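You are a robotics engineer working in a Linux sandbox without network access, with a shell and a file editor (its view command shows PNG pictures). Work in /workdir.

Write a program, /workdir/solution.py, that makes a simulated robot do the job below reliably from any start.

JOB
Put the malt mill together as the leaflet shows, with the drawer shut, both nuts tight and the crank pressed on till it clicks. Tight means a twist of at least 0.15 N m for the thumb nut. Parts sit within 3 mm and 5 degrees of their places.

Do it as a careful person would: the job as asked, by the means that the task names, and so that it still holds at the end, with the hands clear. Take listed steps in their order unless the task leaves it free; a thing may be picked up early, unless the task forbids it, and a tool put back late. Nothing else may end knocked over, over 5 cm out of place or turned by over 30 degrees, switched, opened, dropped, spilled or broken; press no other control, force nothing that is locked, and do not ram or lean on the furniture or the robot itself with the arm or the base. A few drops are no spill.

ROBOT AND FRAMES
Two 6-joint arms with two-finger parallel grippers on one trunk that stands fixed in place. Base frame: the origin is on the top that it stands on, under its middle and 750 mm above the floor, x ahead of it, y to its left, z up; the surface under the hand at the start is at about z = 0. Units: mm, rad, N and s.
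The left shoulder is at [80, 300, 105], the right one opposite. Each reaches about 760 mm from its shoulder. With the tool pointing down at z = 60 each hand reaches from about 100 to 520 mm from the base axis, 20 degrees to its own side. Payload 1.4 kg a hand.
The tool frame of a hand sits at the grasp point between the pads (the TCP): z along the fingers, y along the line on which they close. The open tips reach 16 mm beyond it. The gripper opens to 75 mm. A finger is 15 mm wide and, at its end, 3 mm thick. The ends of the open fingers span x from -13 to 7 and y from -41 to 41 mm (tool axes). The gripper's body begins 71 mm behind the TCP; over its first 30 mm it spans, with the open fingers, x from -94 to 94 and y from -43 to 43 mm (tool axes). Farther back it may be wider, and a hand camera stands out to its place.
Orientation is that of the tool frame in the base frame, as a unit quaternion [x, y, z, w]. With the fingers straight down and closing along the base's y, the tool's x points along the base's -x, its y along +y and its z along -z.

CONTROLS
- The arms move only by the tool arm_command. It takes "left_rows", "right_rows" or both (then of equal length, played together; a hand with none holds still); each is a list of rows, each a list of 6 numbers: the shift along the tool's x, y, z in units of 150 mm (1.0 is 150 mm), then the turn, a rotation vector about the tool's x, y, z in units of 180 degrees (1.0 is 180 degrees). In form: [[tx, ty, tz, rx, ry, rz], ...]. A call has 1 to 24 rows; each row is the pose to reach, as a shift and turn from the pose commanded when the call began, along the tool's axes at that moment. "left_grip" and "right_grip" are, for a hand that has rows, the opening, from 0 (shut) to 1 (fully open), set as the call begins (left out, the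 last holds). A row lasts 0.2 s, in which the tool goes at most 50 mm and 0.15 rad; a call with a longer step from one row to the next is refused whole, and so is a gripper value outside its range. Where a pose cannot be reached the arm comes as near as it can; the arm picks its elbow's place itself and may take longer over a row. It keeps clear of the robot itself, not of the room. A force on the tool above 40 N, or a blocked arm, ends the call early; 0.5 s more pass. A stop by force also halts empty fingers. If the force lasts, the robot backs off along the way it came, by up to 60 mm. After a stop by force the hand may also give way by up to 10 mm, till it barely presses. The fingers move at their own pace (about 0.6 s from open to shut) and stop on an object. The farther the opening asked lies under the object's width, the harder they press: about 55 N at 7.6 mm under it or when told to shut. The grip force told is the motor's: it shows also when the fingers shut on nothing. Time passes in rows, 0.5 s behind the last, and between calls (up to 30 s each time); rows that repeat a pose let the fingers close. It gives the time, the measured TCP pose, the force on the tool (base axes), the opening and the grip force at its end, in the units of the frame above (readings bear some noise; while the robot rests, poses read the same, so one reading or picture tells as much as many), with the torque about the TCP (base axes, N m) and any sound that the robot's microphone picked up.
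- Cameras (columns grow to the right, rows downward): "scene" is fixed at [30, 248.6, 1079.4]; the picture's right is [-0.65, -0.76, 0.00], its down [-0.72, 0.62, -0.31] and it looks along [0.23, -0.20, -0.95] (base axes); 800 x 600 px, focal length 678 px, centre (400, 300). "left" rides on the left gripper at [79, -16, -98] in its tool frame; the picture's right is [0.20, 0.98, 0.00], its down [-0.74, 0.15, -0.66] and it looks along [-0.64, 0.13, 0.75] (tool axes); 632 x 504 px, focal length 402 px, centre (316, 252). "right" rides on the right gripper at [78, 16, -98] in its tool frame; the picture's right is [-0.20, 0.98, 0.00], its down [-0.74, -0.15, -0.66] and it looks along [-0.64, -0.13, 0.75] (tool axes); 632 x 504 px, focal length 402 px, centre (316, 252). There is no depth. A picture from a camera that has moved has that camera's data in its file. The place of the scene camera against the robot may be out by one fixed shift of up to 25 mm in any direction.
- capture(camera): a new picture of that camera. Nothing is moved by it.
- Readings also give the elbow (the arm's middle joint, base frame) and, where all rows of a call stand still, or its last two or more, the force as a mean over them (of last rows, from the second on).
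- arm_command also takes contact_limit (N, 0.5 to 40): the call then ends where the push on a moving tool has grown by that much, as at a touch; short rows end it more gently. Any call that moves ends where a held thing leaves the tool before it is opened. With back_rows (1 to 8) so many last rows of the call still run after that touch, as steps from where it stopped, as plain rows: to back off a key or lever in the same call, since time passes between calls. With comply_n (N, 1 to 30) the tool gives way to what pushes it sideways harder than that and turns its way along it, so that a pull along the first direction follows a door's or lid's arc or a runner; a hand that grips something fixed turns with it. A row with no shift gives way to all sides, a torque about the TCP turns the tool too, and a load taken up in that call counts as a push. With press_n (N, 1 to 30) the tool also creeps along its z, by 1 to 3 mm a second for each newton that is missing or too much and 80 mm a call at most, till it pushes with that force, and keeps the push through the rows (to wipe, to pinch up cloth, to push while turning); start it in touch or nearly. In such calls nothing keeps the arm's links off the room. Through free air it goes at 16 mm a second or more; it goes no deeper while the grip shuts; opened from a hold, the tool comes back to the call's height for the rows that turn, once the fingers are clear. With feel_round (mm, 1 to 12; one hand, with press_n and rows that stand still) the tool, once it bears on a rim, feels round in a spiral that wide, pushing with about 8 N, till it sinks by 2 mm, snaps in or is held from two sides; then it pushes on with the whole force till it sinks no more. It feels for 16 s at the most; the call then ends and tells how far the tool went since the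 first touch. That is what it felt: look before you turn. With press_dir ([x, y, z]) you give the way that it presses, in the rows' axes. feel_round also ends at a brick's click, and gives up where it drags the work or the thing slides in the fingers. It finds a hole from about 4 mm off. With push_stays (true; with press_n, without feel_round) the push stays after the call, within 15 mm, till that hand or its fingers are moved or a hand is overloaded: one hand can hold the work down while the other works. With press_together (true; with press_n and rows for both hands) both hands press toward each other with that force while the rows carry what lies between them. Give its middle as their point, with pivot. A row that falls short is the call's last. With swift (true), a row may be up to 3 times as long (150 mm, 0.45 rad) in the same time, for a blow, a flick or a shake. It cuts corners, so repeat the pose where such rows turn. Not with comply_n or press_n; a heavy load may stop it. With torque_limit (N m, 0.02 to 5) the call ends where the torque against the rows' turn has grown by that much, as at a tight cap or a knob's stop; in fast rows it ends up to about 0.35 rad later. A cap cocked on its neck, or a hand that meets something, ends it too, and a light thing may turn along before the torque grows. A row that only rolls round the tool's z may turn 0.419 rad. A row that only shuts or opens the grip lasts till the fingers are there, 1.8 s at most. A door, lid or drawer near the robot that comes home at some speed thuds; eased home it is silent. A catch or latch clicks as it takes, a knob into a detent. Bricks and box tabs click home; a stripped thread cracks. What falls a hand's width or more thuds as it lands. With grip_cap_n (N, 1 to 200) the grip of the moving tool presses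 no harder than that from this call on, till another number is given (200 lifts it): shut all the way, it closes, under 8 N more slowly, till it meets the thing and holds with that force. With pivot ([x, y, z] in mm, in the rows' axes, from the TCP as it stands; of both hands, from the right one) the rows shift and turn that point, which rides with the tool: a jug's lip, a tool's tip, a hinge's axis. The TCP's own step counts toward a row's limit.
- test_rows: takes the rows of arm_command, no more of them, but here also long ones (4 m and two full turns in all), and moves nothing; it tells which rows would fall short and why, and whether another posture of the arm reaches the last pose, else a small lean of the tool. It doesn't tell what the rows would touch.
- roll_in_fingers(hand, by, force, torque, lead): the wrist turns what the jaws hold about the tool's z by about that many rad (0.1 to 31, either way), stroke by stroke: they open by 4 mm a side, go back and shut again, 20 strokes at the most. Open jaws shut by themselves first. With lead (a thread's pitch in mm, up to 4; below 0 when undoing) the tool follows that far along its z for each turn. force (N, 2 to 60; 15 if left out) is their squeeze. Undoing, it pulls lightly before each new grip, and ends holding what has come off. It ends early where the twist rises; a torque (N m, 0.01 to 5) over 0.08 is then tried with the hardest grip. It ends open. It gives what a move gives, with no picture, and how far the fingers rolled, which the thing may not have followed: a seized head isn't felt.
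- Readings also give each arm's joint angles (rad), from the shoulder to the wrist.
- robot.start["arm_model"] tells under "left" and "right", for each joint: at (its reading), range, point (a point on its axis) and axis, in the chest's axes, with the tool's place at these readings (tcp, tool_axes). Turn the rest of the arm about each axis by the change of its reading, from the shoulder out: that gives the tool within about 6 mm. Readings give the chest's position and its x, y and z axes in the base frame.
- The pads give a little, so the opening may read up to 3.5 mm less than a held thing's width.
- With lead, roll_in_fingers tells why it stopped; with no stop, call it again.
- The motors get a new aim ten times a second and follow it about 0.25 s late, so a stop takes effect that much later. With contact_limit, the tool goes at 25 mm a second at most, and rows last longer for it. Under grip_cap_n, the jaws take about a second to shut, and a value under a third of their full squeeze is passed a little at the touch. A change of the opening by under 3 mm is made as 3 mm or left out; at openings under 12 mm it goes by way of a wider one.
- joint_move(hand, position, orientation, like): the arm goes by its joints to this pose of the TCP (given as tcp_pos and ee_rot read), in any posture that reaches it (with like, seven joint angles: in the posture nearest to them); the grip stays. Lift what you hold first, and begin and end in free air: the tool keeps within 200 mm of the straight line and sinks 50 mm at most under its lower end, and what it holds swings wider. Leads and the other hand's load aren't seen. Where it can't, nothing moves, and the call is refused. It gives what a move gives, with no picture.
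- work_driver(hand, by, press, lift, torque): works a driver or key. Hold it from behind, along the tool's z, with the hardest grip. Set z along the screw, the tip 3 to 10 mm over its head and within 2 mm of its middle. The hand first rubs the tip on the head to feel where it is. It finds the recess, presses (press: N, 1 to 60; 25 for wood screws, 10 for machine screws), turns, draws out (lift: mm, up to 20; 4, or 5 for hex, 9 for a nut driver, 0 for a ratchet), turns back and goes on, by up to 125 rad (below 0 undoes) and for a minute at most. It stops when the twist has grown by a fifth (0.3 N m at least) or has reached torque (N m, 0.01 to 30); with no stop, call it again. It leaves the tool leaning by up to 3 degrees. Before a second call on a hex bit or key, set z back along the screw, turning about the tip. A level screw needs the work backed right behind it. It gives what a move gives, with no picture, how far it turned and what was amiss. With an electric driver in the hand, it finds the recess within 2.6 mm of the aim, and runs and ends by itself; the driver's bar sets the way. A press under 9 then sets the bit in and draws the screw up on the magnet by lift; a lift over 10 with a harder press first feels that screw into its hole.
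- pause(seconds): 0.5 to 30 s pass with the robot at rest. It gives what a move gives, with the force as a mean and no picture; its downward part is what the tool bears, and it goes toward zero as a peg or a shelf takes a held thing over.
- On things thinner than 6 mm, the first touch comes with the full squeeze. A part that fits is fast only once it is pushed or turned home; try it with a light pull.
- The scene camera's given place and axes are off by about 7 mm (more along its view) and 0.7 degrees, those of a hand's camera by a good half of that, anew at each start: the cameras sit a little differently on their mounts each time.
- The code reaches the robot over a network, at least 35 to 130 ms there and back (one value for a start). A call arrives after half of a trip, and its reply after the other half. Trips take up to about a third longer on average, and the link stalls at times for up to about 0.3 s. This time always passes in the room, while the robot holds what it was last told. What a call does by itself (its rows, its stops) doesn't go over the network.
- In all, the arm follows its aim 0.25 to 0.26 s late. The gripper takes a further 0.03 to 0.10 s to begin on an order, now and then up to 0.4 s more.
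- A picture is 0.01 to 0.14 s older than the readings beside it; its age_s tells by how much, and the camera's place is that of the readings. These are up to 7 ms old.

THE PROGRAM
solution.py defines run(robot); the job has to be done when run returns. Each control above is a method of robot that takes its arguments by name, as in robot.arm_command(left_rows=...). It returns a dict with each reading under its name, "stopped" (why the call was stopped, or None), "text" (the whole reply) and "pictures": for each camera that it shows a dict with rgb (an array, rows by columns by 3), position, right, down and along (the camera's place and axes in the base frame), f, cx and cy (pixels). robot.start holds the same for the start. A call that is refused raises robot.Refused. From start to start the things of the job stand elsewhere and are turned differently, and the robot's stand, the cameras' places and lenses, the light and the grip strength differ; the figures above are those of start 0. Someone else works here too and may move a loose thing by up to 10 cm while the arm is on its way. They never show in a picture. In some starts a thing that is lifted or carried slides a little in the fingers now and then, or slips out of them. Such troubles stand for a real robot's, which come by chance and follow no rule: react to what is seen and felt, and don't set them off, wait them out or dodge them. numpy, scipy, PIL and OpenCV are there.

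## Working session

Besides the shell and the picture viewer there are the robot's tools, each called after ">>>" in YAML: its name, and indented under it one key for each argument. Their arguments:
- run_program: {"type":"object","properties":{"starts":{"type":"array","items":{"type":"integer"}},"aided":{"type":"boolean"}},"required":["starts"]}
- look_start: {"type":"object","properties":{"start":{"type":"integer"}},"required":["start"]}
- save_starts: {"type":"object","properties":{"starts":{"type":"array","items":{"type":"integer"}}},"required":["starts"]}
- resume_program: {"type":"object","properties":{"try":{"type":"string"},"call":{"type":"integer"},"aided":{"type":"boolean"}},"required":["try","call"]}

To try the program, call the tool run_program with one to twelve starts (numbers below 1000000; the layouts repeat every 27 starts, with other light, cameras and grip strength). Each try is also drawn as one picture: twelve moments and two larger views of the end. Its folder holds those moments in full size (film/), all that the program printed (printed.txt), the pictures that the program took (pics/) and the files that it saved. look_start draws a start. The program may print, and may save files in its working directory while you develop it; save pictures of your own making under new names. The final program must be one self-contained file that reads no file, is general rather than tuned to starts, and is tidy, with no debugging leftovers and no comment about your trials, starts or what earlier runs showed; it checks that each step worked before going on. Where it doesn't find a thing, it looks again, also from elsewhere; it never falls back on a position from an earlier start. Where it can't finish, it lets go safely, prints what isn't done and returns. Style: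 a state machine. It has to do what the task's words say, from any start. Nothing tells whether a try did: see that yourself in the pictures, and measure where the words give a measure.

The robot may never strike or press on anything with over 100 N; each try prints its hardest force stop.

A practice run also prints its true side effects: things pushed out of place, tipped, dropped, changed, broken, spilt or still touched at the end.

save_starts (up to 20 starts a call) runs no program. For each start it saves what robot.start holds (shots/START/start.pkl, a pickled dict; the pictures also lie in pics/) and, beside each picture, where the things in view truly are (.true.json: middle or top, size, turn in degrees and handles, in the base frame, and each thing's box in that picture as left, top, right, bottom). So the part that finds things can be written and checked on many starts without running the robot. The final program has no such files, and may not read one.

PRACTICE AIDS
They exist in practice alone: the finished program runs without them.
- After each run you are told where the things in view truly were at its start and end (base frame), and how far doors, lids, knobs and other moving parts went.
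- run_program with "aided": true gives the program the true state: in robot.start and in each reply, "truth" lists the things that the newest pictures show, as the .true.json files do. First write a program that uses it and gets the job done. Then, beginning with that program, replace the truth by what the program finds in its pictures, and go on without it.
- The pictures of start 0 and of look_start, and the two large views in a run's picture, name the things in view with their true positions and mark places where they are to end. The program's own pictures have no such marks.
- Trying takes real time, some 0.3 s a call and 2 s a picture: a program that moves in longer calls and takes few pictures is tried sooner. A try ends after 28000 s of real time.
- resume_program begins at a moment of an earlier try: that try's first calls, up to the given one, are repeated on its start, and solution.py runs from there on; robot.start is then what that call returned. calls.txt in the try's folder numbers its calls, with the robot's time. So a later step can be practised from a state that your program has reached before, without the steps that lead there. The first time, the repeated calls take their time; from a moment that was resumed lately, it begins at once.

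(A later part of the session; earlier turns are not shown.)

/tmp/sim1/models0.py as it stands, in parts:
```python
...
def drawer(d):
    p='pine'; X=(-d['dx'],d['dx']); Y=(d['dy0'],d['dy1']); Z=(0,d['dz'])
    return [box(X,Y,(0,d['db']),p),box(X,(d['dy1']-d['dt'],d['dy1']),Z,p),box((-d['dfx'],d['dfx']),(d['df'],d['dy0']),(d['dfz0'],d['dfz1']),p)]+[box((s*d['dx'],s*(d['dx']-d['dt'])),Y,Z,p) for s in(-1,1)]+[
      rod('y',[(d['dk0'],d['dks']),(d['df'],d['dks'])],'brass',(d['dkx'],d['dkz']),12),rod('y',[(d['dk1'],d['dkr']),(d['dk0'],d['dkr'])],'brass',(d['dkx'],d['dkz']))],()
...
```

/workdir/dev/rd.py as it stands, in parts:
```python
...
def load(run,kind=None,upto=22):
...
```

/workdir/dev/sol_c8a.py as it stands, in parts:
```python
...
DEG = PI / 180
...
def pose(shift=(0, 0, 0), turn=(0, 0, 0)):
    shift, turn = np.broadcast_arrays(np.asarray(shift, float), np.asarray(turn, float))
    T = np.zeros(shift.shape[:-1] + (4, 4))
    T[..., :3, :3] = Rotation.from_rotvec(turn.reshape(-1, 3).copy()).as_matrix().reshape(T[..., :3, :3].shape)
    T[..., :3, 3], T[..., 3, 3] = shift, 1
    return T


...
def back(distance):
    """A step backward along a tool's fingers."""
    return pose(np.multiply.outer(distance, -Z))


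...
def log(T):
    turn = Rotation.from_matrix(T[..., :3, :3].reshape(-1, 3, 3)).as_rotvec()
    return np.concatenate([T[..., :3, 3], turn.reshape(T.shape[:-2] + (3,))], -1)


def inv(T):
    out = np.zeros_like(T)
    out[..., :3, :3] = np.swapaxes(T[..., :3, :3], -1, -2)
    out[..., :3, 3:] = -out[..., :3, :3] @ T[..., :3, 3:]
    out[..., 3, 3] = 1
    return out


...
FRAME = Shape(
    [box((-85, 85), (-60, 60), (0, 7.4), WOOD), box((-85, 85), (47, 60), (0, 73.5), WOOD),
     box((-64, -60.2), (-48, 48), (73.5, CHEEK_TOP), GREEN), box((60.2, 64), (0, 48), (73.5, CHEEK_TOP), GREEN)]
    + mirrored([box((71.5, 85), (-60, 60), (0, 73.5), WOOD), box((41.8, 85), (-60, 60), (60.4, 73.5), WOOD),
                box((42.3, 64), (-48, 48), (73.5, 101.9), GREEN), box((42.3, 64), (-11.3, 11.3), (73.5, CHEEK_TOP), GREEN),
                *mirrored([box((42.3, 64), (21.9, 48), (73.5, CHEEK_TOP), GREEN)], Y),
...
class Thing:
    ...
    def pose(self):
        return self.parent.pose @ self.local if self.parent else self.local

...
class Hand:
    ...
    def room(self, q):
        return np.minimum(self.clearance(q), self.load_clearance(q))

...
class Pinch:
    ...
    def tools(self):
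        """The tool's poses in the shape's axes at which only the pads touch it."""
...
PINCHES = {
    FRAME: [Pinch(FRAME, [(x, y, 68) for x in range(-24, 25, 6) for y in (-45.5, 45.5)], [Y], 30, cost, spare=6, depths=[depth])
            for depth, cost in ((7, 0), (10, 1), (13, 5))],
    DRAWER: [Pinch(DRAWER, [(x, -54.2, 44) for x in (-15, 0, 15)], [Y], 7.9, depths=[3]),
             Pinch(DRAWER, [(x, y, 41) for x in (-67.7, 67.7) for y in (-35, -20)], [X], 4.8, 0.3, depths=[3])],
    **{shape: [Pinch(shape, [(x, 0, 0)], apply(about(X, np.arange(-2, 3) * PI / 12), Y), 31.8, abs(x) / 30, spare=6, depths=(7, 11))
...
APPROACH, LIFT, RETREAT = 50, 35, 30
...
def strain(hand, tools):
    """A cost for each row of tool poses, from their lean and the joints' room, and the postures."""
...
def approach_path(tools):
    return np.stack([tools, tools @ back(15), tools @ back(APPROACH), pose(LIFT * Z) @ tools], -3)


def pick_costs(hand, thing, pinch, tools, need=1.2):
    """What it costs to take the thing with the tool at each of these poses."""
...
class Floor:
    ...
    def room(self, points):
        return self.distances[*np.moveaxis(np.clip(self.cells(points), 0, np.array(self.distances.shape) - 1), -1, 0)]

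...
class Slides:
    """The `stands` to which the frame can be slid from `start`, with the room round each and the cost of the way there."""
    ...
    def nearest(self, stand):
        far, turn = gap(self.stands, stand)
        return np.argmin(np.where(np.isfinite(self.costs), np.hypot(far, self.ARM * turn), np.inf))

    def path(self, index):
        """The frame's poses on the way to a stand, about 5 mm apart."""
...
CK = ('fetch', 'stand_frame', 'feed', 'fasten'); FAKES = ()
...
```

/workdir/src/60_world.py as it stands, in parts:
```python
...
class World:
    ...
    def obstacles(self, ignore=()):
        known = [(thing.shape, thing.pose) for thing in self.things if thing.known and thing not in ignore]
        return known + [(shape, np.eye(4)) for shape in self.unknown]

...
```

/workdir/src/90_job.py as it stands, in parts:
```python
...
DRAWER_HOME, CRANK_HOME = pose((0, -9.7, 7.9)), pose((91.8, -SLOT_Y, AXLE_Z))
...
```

>>> run_program:
  starts: [1,3,7,13,19]
  aided: true

```text
start 1: the program ran to its end; ended at 336 s after 185 calls; force stops 0; side effects: none; picture: runs/048_start1/film.png
truly, at the start (base frame, mm): malt mill frame middle [297.0, 4.0, 77.0], turned 33.0 degrees; short roller middle [264.0, -264.0, 30.0], turned -88.0 degrees; drive roller middle [289.0, -328.0, 30.0], turned -88.0 degrees; bearing cap middle [417.0, -175.0, 27.0], turned 93.0 degrees; bearing cap middle [438.0, -246.0, 28.0], turned -88.0 degrees; mill hopper middle [436.0, 211.0, 80.0], turned -87.0 degrees; hopper lid middle [459.0, 430.0, 32.0], turned 64.0 degrees; grist drawer middle [257.0, 231.0, 36.0], turned 119.0 degrees; thumb nut middle [225.0, -391.0, 16.0], turned 46.0 degrees; thumb nut middle [267.0, -172.0, 16.0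], turned -107.0 degrees; mill crank middle [443.0, -335.0, 19.0], turned 2.0 degrees; hopper board middle [353.0, 283.0, 9.0], turned -87.0 degrees; roller board middle [349.0, -269.0, 20.0], turned -88.0 degrees; malt mill leaflet middle [631.0, -94.0, 133.0], turned -89.0 degrees
truly, at the end (base frame, mm): malt mill frame middle [201.0, -2.0, 77.0], turned 17.0 degrees; short roller middle [264.0, -264.0, 30.0], turned -88.0 degrees; drive roller middle [289.0, -328.0, 30.0], turned -88.0 degrees; bearing cap middle [417.0, -175.0, 27.0], turned 93.0 degrees; bearing cap middle [438.0, -246.0, 28.0], turned -88.0 degrees; mill hopper middle [436.0, 211.0, 80.0], turned -87.0 degrees; hopper lid middle [459.0, 430.0, 32.0], turned 64.0 degrees; grist drawer middle [209.0, -29.0, 38.0], turned 16.0 degrees; thumb nut middle [225.0, -391.0, 16.0], turned 46.0 degrees; thumb nut middle [267.0, -172.0, 16.0], turned -107.0 degrees; mill crank middle [443.0, -335.0, 19.0], turned 2.0 degrees; roller board middle [349.0, -269.0, 20.0], turned -88.0 degrees; hopper board middle [353.0, 283.0, 9.0], turned -87.0 degrees
the drive roller: no hand can slide the frame
the drive roller: no hand can slide the frame
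the drive roller: no hand can slide the frame
the drive roller: no hand can slide the frame
the drive roller: no hand can slide the frame
the drive roller: no hand can slide the frame
the drive roller: no hand can slide the frame
the drive roller: no hand can slide the frame
the drive roller: no hand can slide the frame
Not done: the drive roller, the short roller, a bearing cap, a bearing cap, a thumb nut, a thumb nut, the cran

start 3: the program ran to its end; ended at 1525 s after 884 calls; force stops 0; side effects: none; picture: runs/048_start3/film.png
truly, at the start (base frame, mm): malt mill frame middle [352.0, 102.0, 77.0], turned -20.0 degrees; short roller middle [249.0, -164.0, 30.0], turned -95.0 degrees; drive roller middle [266.0, -231.0, 30.0], turned -95.0 degrees; bearing cap middle [446.0, -57.0, 16.0], turned 77.0 degrees; bearing cap middle [424.0, -167.0, 28.0], turned -95.0 degrees; mill hopper middle [424.0, 285.0, 80.0], turned -91.0 degrees; hopper lid middle [489.0, 498.0, 31.0], turned 34.0 degrees; grist drawer middle [250.0, 381.0, 36.0], turned 57.0 degrees; thumb nut middle [466.0, -100.0, 16.0], turned 81.0 degrees; thumb nut middle [337.0, -105.0, 16.0], turned -36.0 degrees; mill crank middle [418.0, -256.0, 19.0], turned -5.0 degrees; hopper board middle [345.0, 362.0, 9.0], turned -91.0 degrees; roller board middle [333.0, -179.0, 20.0], turned -95.0 degrees; malt mill leaflet middle [630.0, 20.0, 133.0], turned -91.0 degrees
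truly, at the end (base frame, mm): malt mill frame middle [199.0, 54.0, 77.0], turned -16.0 degrees; bearing cap middle [148.0, 69.0, 130.0], turned 164.0 degrees; hopper lid middle [198.0, 53.0, 243.0], turned -16.0 degrees; grist drawer middle [189.0, 23.0, 38.0], turned -16.0 degrees; thumb nut middle [148.0, 69.0, 154.0], turned -147.0 degrees; mill crank middle [321.0, 5.0, 72.0], turned 74.0 degrees; hopper board middle [345.0, 362.0, 9.0], turned -91.0 degrees; roller board middle [333.0, -179.0, 20.0], turned -95.0 degrees
the drive roller: the frame is not where it was
the drive roller: the fingers missed the frame
the drive roller: the frame is not where it was
the drive roller: the fingers missed the frame
the drive roller: the frame is not where it was
the drive roller: the frame is not where it was
the drive roller: the fingers missed the frame
The mill is put together.

start 7: the program ran to its end; ended at 381 s after 205 calls; force stops 0; side effects: none; picture: runs/048_start7/film.png
truly, at the start (base frame, mm): malt mill frame middle [290.0, -48.0, 77.0], turned -154.0 degrees; short roller middle [206.0, -319.0, 30.0], turned -90.0 degrees; drive roller middle [229.0, -384.0, 30.0], turned -90.0 degrees; bearing cap middle [352.0, -283.0, 24.0], turned 169.0 degrees; bearing cap middle [387.0, -197.0, 16.0], turned 96.0 degrees; mill hopper middle [357.0, 123.0, 80.0], turned -1.0 degrees; hopper lid middle [440.0, 363.0, 29.0], turned -33.0 degrees; grist drawer middle [202.0, 198.0, 36.0], turned -93.0 degrees; thumb nut middle [266.0, -275.0, 16.0], turned 96.0 degrees; mill crank middle [382.0, -395.0, 19.0], turned 0.0 degrees; roller board middle [291.0, -326.0, 20.0], turned -90.0 degrees; hopper board middle [286.0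, 223.0, 9.0], turned -93.0 degrees; malt mill leaflet middle [574.0, -37.0, 133.0], turned -92.0 degrees
truly, at the end (base frame, mm): malt mill frame middle [254.0, -58.0, 77.0], turned -44.0 degrees; short roller middle [206.0, -319.0, 30.0], turned -90.0 degrees; drive roller middle [229.0, -384.0, 30.0], turned -90.0 degrees; bearing cap middle [352.0, -283.0, 24.0], turned 169.0 degrees; bearing cap middle [387.0, -197.0, 16.0], turned 96.0 degrees; mill hopper middle [357.0, 123.0, 80.0], turned -1.0 degrees; hopper lid middle [440.0, 363.0, 29.0], turned -33.0 degrees; grist drawer middle [234.0, -77.0, 38.0], turned -44.0 degrees; thumb nut middle [164.0, -436.0, 16.0], turned 93.0 degrees; thumb nut middle [266.0, -275.0, 16.0], turned 96.0 degrees; mill crank middle [382.0, -395.0, 19.0], turned 0.0 degrees; roller board middle [291.0, -326.0, 20.0], turned -90.0 degrees; hopper board middle [286.0, 223.0, 9.0], turned -93.0 degrees
the drive roller: no hand can slide the frame
the drive roller: no hand can slide the frame
the drive roller: no hand can slide the frame
the drive roller: no hand can slide the frame
the drive roller: no hand can slide the frame
the drive roller: no hand can slide the frame
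the drive roller: no hand can slide the frame
the drive roller: no hand can slide the frame
the drive roller: no hand can slide the frame
Not done: the drive roller, the short roller, a bearing cap, a bearing cap, a thumb nut, a thumb nut, the cran

start 13: the program ran to its end; ended at 617 s after 394 calls; force stops 0; side effects: none; picture: runs/048_start13/film.png
truly, at the start (base frame, mm): malt mill frame middle [284.0, 56.0, 77.0], turned -55.0 degrees; short roller middle [265.0, -217.0, 30.0], turned -90.0 degrees; drive roller middle [288.0, -282.0, 30.0], turned -90.0 degrees; bearing cap middle [440.0, -150.0, 28.0], turned -90.0 degrees; bearing cap middle [366.0, -96.0, 16.0], turned -96.0 degrees; mill hopper middle [430.0, 265.0, 80.0], turned -90.0 degrees; hopper lid middle [467.0, 505.0, 28.0], turned 3.0 degrees; grist drawer middle [252.0, 367.0, 36.0], turned 63.0 degrees; thumb nut middle [438.0, -90.0, 10.0], turned -179.0 degrees; thumb nut middle [339.0, -150.0, 16.0], turned 44.0 degrees; mill crank middle [442.0, -294.0, 19.0], turned 0.0 degrees; hopper board middle [350.0, 340.0, 9.0], turned -90.0 degrees; roller board middle [350.0, -225.0, 20.0], turned -90.0 degrees; malt mill leaflet middle [635.0, 163.0, 133.0], turned -90.0 degrees
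truly, at the end (base frame, mm): malt mill frame middle [188.0, 22.0, 77.0], turned -15.0 degrees; short roller middle [192.0, 38.0, 108.0], turned -105.0 degrees; drive roller middle [206.0, 0.0, 108.0], turned -105.0 degrees; bearing cap middle [238.0, 8.0, 130.0], turned -15.0 degrees; bearing cap middle [137.0, 37.0, 130.0], turned -15.0 degrees; mill hopper middle [430.0, 265.0, 80.0], turned -90.0 degrees; hopper lid middle [467.0, 505.0, 28.0], turned 3.0 degrees; grist drawer middle [181.0, -4.0, 38.0], turned -14.0 degrees; thumb nut middle [319.0, -441.0, 8.0], turned -136.0 degrees; mill crank middle [441.0, -294.0, 19.0], turned 0.0 degrees; hopper board middle [350.0, 340.0, 9.0], turned -90.0 degrees; roller board middle [350.0, -225.0, 20.0], turned -90.0 degrees
the drawer: the drawer is not where it was
a bearing cap: a move was refused: row 1 steps farther than a row can; nothing moved
Traceback (most recent call last):

a thumb nut: operands could not be broadcast together with shapes (3,) (2,) 
Traceback (most recent call last):

a thumb nut: operands could not be broadcast together with shapes (3,) (2,) 
Traceback (most recent call last):

a thumb nut: operands could not be broadcast together with shapes (3,) (2,) 
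Traceback (most recent call last):

a thumb nut: operands could not be broadcast together with shapes (3,) (2,) 
Traceback (most recent call last):

a thumb nut: operands could not be broadcast together with shapes (3,) (2,) 
Traceback (most recent call last):

a thumb nut: operands could not be broadcast together with shapes (3,) (2,) 
Traceback (most recent call last):

a thumb nut: operands could not be broadcast together with shapes (3,) (2,) 
Traceback (most recent call last):

a thumb nut: operands could not be broadcast together with shapes (3,) (2,) 
Traceback (most recent call last):

a thumb nut: operands could not be broadcast together with shapes (3,) (2,) 
Traceback (most recent call last):

a thumb nut: operands could not be broadcast together with shapes (3,) (2,) 
Not done: a thumb nut, a thumb nut, the crank, the hopper, the lid.

start 19: the program ran to its end; ended at 1976 s after 898 calls; force stops 0; side effects: none; picture: runs/048_start19/film.png
truly, at the start (base frame, mm): malt mill frame middle [361.0, -4.0, 77.0], turned -93.0 degrees; short roller middle [265.0, -267.0, 30.0], turned -90.0 degrees; drive roller middle [288.0, -332.0, 30.0], turned -90.0 degrees; bearing cap middle [424.0, -236.0, 28.0], turned 179.0 degrees; bearing cap middle [243.0, -392.0, 19.0], turned -90.0 degrees; mill hopper middle [447.0, 223.0, 80.0], turned -89.0 degrees; hopper lid middle [482.0, 457.0, 29.0], turned -83.0 degrees; grist drawer middle [289.0, 289.0, 36.0], turned 179.0 degrees; thumb nut middle [231.0, -139.0, 10.0], turned 5.0 degrees; thumb nut middle [308.0, -220.0, 16.0], turned 179.0 degrees; mill crank middle [442.0, -344.0, 19.0], turned 0.0 degrees; roller board middle [350.0, -275.0, 20.0], turned -90.0 degrees; hopper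 board middle [365.0, 297.0, 9.0], turned -89.0 degrees; malt mill leaflet middle [648.0, -13.0, 133.0], turned -89.0 degrees
truly, at the end (base frame, mm): malt mill frame middle [183.0, -5.0, 77.0], turned -12.0 degrees; short roller middle [186.0, 11.0, 108.0], turned -102.0 degrees; drive roller middle [202.0, -26.0, 108.0], turned -102.0 degrees; bearing cap middle [424.0, -236.0, 28.0], turned 179.0 degrees; bearing cap middle [242.0, -392.0, 19.0], turned -86.0 degrees; mill hopper middle [447.0, 223.0, 80.0], turned -89.0 degrees; hopper lid middle [482.0, 457.0, 29.0], turned -83.0 degrees; grist drawer middle [176.0, -34.0, 38.0], turned -12.0 degrees; thumb nut middle [231.0, -139.0, 10.0], turned 5.0 degrees; thumb nut middle [308.0, -220.0, 16.0], turned 179.0 degrees; mill crank middle [441.0, -344.0, 19.0], turned 0.0 degrees; hopper board middle [365.0, 297.0, 9.0], turned -89.0 degrees; roller board middle [350.0, -275.0, 20.0], turned -90.0 degrees
the drive roller: the drive roller does not go in
the drive roller: the drive roller does not go in
the short roller: it sits 3 mm and 4 degrees off
the short roller: the short roller is not where it was
the short roller: the short roller is not found
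the short roller: the short roller is not where it was
the short roller: the short roller is not found
the short roller: the short roller is not where it was
the short roller: the short roller is not where it was
the short roller: the short roller is not where it was
the short roller: the short roller is not where it was
the short roller: the short roller is not found
Not done: the short roller, a bearing cap, a bearing cap, a thumb nut, a thumb nut, the crank, the hopper, the
```

```bash
cd /workdir; cat > dev/lg.sh <<'EOF'
#!/bin/bash
# lg.sh RUN [from [to]]: compact log
grep -vE "^    see |^   find|  nut [0-9]|drag lag|press " /workdir/runs/$1/log.txt | sed 's/== CK /CK /; s/ real [0-9]*//; s/  */ /g' | sed -n "${2:-1},${3:-\$}p" | cut -c1-${W:-150}
EOF
chmod +x dev/lg.sh; dev/lg.sh 048_start1 1 22; echo; dev/lg.sh 048_start7 1 28;  echo; grep -A32 -m1 "stand_frame the drive" runs/048_start3/log.txt | cut -c1-170
```

```text
 travel off 27 left 15 mm 2.3 [-2.2 -0.6 0.8 0.4 -1.9 -1.9] [ 1.3 22. 62.8 78.8 129.4 -104.3]
CK stand_frame the drawer call 56 t 138
 stand [169.4 25.9] 62.98339187281564 from [289.4 5.9] 32.98339224770431
CK stand_frame the drawer call 84 t 179
CK fetch the drawer call 85 t 181
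 fetch drawer 1.6 left [ 16.1 -54.2 46.8] lean 22 55.0
CK feed the drawer call 106 t 218
 left 22.7 [-0.8 -0. 1.4 -0.4 0.4 0.5] F [ 4. -1. 2.]
 left 13.6 [-1. -0. 1.5 -0.6 0.6 0.6] F [ 3. -2. 2.]
 left 3.7 [-0.8 -0. 1.5 -0.7 0.7 0.5] F [ 4. -3. 4.]
CK fasten the drawer call 118 t 237
 check 1 1 [-0.8 -1.1 0.5 -0.5 -0.4 -0.4]
CK stand_frame the drive roller call 149 t 275
 stand [193.9 -4.5] -10.427699587179628 from [173.9 25.5] 59.572298659238925
CK stand_frame the drive roller call 175 t 313
the drive roller: no hand can slide the frame
CK stand_frame the drive roller call 176 t 314
the drive roller: no hand can slide the frame
CK stand_frame the drive roller call 177 t 316
the drive roller: no hand can slide the frame
CK stand_frame the drive roller call 178 t 318
the drive roller: no hand can slide the frame

 travel off 55 right 12 mm 3.3 [1.6 0.2 0. 2.4 1. 3.1] [-14.3 -25.8 83.1 71.6 90. 0. ]
CK stand_frame the drawer call 65 t 177
 stand [296.9 -59.7] -83.09144085544516 from [296.9 -39.7] -153.09144035866137
CK stand_frame the drawer call 92 t 214
CK fetch the drawer call 93 t 216
 fetch drawer 1.3 left [-15.4 -54.2 47. ] lean 8 55.0
CK feed the drawer call 113 t 249
 left 22.0 [-3.6 0. -1.1 -0.7 0.8 0.4] F [ 0. -3. 0.]
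 left 12.0 [-2.8 0. -0.4 -0.6 0.5 0.4] F [-2. 1. 0.]
 left 1.7 [-2.5 0. -0.7 -0.7 0.5 0.4] F [-1. 3. -1.]
CK fasten the drawer call 124 t 267
 check 1 1 [-0.2 -0.4 0.9 0.1 0.1 0.1]
CK stand_frame the drive roller call 152 t 301
 stand [251.7 -46.6] -25.196442294312185 from [301.7 -56.6] -85.1964407996839
CK stand_frame the drive roller call 174 t 329
 ! 191 None {'left hand out of reach, approached as far as the arm can': "row 1 (row 1: the arm can't take that pose from this posture; short by 0.0 m
CK stand_frame the drive roller call 195 t 361
the drive roller: no hand can slide the frame
CK stand_frame the drive roller call 196 t 363
the drive roller: no hand can slide the frame
CK stand_frame the drive roller call 197 t 365
the drive roller: no hand can slide the frame
CK stand_frame the drive roller call 198 t 367
the drive roller: no hand can slide the frame
CK stand_frame the drive roller call 199 t 368
the drive roller: no hand can slide the frame
CK stand_frame the drive roller call 200 t 370
the drive roller: no hand can slide the frame

== CK stand_frame the drive roller call 153 t 287 real 389
   stand [185.9  48.7] -11.042551080133652 from [325.9  88.7] -81.04255034967261
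    see 157 r frame q 0.20 a 183 slack 2.7 [-1.   2.5 -0.1 -0.1  0.2 -0.1] BAD
the drive roller: the frame is not where it was
   find frame [0.53, 0.51, 0.5] [326.  87.  78.] [0. 0. 1.] 959
== CK stand_frame the drive roller call 171 t 328 real 424
    see 174 r frame q 0.48 a 328 slack 4.0 [ 1.9 -1.   2.1 -0.2 -0.1 -0.1] 
the drive roller: the fingers missed the frame
== CK stand_frame the drive roller call 180 t 342 real 436
    see 182 r frame q 0.08 a 339 slack 16.4 [ 1.6 -2.6 -0.1  1.8 -0.3  4.9] BAD
the drive roller: the frame is not where it was
    see 194 l roller board q 0.41 a 104 slack 3.6 [ 0.1 -2.5 -2.3 -0.4  0.1 -0.2] 
    see 194 l roller board q 0.21 a 63 slack 4.1 [ 0.  -0.8 -0.2 -0.  -0.  -0.1] BAD
   find frame [0.47, 0.45, 0.45] [326.  87.  77.] [0. 0. 1.] 658
    see 204 l hopper board q 0.39 a 300 slack 2.7 [ 0.6 -1.1 -0.5 -0.2 -0.1 -0.1] 
    see 204 l hopper board q 0.39 a 299 slack 1.9 [ 0.1  0.4  0.1  0.  -0.1  0. ] 
    see 204 l hopper board q 0.39 a 301 slack 1.6 [ 0.3 -0.8  0.  -0.  -0.1 -0.1] 
   find frame [0.53, 0.51, 0.51] [326.  87.  78.] [ 0. -0.  1.] 1293
   find frame [0.53, 0.51, 0.51] [326.  87.  78.] [0. 0. 1.] 1414
== CK stand_frame the drive roller call 224 t 426 real 519
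    see 227 r frame q 0.50 a 298 slack 3.9 [ 1.1 -2.4  0.5  0.1  0.  -0.1] 
the drive roller: the fingers missed the frame
== CK stand_frame the drive roller call 238 t 451 real 543
    see 240 r frame q 0.10 a 303 slack 16.4 [2.1 3.3 5.3 2.4 4.2 0.4] BAD
the drive roller: the frame is not where it was
    see 251 l hopper board q 0.39 a 204 slack 1.6 [ 0.5 -1.   0.2 -0.  -0.1 -0.3] 
   find frame [0.68, 0.63, 0.63] [319.  77.  79.] [-0.  0.  1.] 533
== CK stand_frame the drive roller call 252 t 476 real 565
    see 258 r frame q 0.38 a 97 slack 1.9 [-0.4 -0.8 -0.  -0.1 -0.2 -0. ] 
      drag lag [ 1.5 -9.1 -1.2] [-1.6  0.3 -2. ] F [-7. -2.  0.] 1.0 read [ 9.  5. -1.] [-0.6  0.7 -0.3] 30.0 
      drag lag [ 4.  -8.7 -0.6] [-2.8 -0.8 -1.7] F [-6. -4.  0.] 0.8 read [-0. -1. -8.] [-0.3  0.3 -0.3] 30.0 
    see 272 r frame q 0.01 a 185 slack 8.1 [ 1.2  4.4 -0.2  0.1 -0.   5.8] BAD
== CK stand_frame the drive roller call 273 t 504 real 593
```

```bash
cd /workdir && sed -n 171,180p runs/048_start3/calls.txt | tr '\n' ';'; ls runs/048_start3/v17*.jpg runs/048_start3/v2[23]*.jpg; python3 - <<'EOF'
import cv2,numpy as np,glob
L=[('048_start3',157),('048_start3',174),('048_start3',176),('048_start3',182)]
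ims=[cv2.resize(cv2.imread('runs/%s/v%03d.jpg'%l),None,fx=.5,fy=.5,interpolation=cv2.INTER_AREA) for l in L]
cv2.imwrite('m0.png',np.vstack([np.hstack(ims[:2]),np.hstack(ims[2:])]))
EOF
cat > dev/ck.py <<'EOF'
from rd import *
np.set_printoptions(precision=1,suppress=True,linewidth=170)
def ck(run,call):
    f=glob.glob('/workdir/runs/%s/ck_%d_*.pkl'%(run,call))[0]
    class R: start={}; Refused=RuntimeError
    import types
    m=types.ModuleType('__main__')
    class U(pickle.Unpickler):
        def persistent_load(s,k):
            a=k.split(':')
            if a[0]=='pinch': return list(PINCHES.values())[int(a[1])][int(a[2])]
            return None if k in('spy','none') else getattr(S,a[1],None)
    return U(open(f,'rb')).load()[1]
EOF
cat > dev/t7.py <<'EOF'
from ck import *
for run,call in (('048_start1',176),('048_start7',196)):
    w=ck(run,call); f=w.frame; print(run,f.pose[:3,3],log(f.pose)[3:]/DEG,w.stand[:2,3],log(w.stand)[5]/DEG,'drawer',log(inv(DRAWER_HOME)@w.drawer.local)*np.repeat([1,57.3],3))
    sl=Slides(w.obstacles(w.mill),f.pose); path=sl.path(sl.nearest(w.stand)); print(len(path),path[-1][:2,3],log(path[-1])[5]/DEG,sl.room[sl.first])
    for h in w.hands:
        for p in PINCHES[FRAME]:
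            t=f.pose@p.tools; c=pick_costs(h,f,p,t); s=strain(h,approach_path(t))[0]
            st=strain(h,np.stack([path[::3]@p.tools[:,None],path[::3]@p.tools[:,None]@back(APPROACH)],2))[0]
            print(' ',h.name,len(t),'reach',np.isfinite(s).sum(),'free',np.isfinite(c).sum(),np.isfinite(np.cumsum(st,1)).sum(1)[np.isfinite(c)],p.tools[np.isfinite(s),1,3].round())
EOF
cd dev; python3 t7.py
```

```text
171 327.6 s pause;172 329.6 s arm_command;173 335.1 s arm_command;174 335.1 s capture;175 336.9 s arm_command;176 336.9 s capture;177 338.2 s arm_command;178 338.9 s arm_command;179 341.1 s arm_command;180 342.2 s pause;runs/048_start3/v170.jpg
runs/048_start3/v174.jpg
runs/048_start3/v176.jpg
runs/048_start3/v223.jpg
runs/048_start3/v227.jpg
runs/048_start3/v229.jpg
048_start1 [191.    0.2   0.1] [ 0.   0.  16.7] [193.9  -4.5] -10.427699587179628 drawer [-0.8 -1.1  0.5 -0.5 -0.4 -0.4]
12 [191.    0.2] -13.345399754843278 43.544193
  left 8 reach 6 free 2 [1 1] [ 46. -46.  46.  46. -46.  46.]
  left 16 reach 10 free 2 [1 1] [ 46. -46.  46.  46. -46.  46. -46.  46. -46.  46.]
  left 24 reach 16 free 4 [1 1 2 2] [-46.  46. -46.  46.  46. -46.  46.  46. -46.  46.  46. -46.  46.  46. -46.  46.]
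  right 8 reach 4 free 0 [] [-46.  46. -46.  46.]
  right 16 reach 8 free 0 [] [-46.  46. -46.  46. -46.  46. -46.  46.]
  right 24 reach 12 free 0 [] [-46.  46. -46.  46. -46.  46. -46.  46. -46.  46. -46.  46.]
048_start7 [259.6 -50.2   0.2] [  0.   -0.  -43.9] [251.7 -46.6] -25.196442294312185 drawer [-0.2 -0.4  0.9  0.1  0.1  0.1]
9 [249.6 -50.2] -23.94279269908454 32.3938
  left 8 reach 4 free 2 [3 3] [-46.  46. -46.  46.]
  left 16 reach 8 free 4 [3 3 3 3] [-46.  46. -46.  46. -46.  46. -46.  46.]
  left 24 reach 12 free 5 [3 3 3 3 3] [-46.  46. -46.  46. -46.  46. -46.  46. -46.  46. -46.  46.]
  right 8 reach 5 free 1 [1] [-46.  46. -46. -46. -46.]
  right 16 reach 5 free 0 [] [-46. -46. -46. -46. -46.]
  right 24 reach 8 free 0 [] [-46. -46. -46. -46. -46. -46. -46. -46.]
```

View /workdir/m0.png

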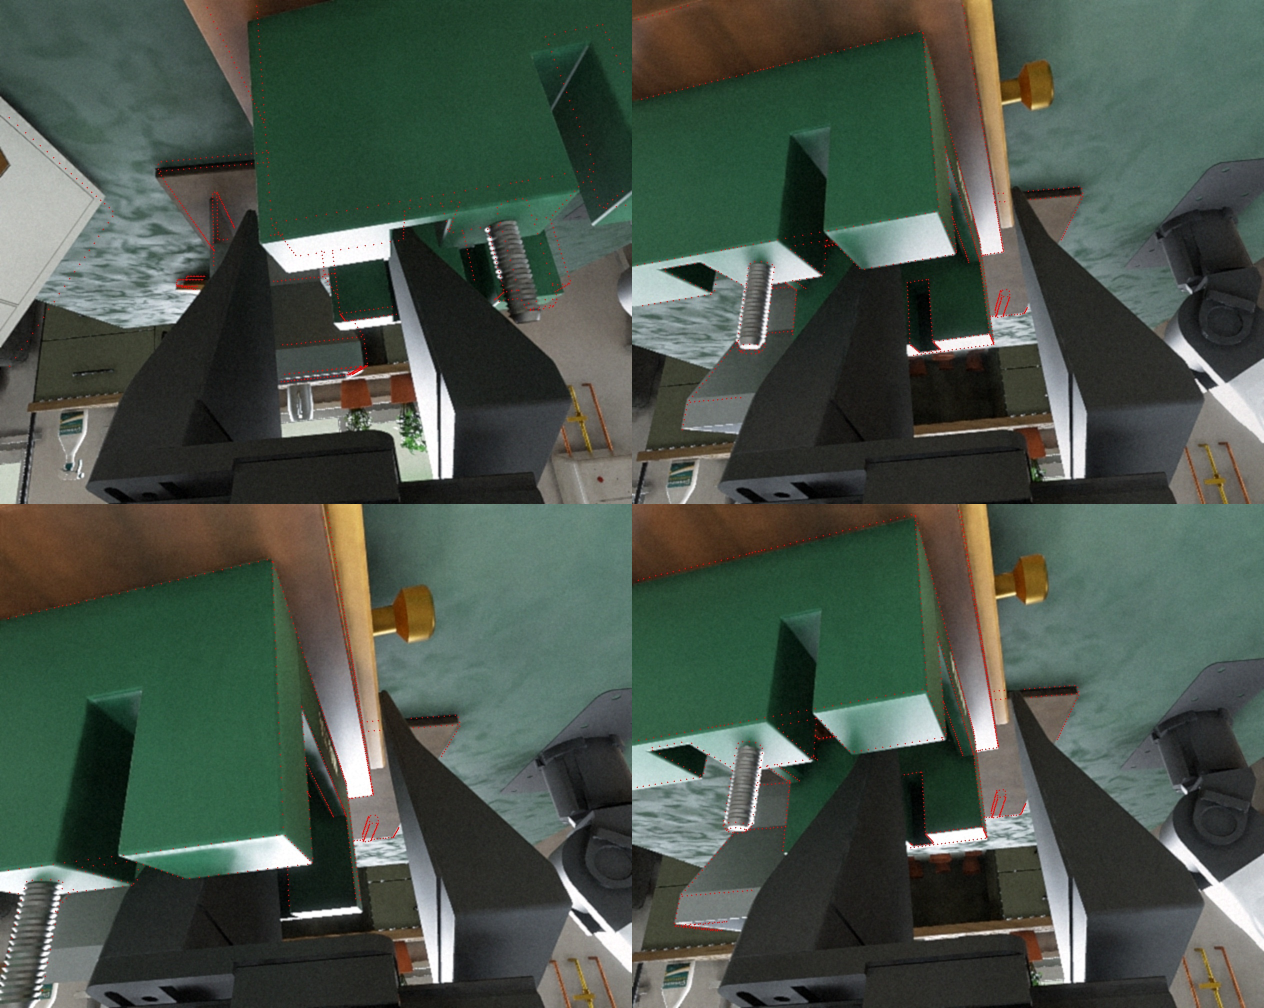

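```bash
cd /workdir; ls; wc -l src/*; free -m
```

```text
__pycache__
build.sh
comb
dev
m0.png
m1.png
m_044_start13.png
m_044_start7.png
pics
runs
shots
solution.py
src
start0
tab.py
   181 src/10_geometry.py
   255 src/20_shapes.py
   163 src/30_belief.py
   273 src/40_vision.py
   278 src/50_motion.py
   367 src/60_world.py
   253 src/70_grasps.py
    75 src/75_floor.py
   386 src/80_skills.py
   270 src/90_job.py
     1 src/dev_0.py
    23 src/dev_a.py
    23 src/dev_b.py
    17 src/dev_c.py
    13 src/dev_d.py
    16 src/dev_h.py
   104 src/dev_hooks.py
     7 src/dev_survey.py
  2705 total
               total        used        free      shared  buff/cache   available
Mem:            3984         348        3173          13         692        3636
Swap:              0           0           0
```

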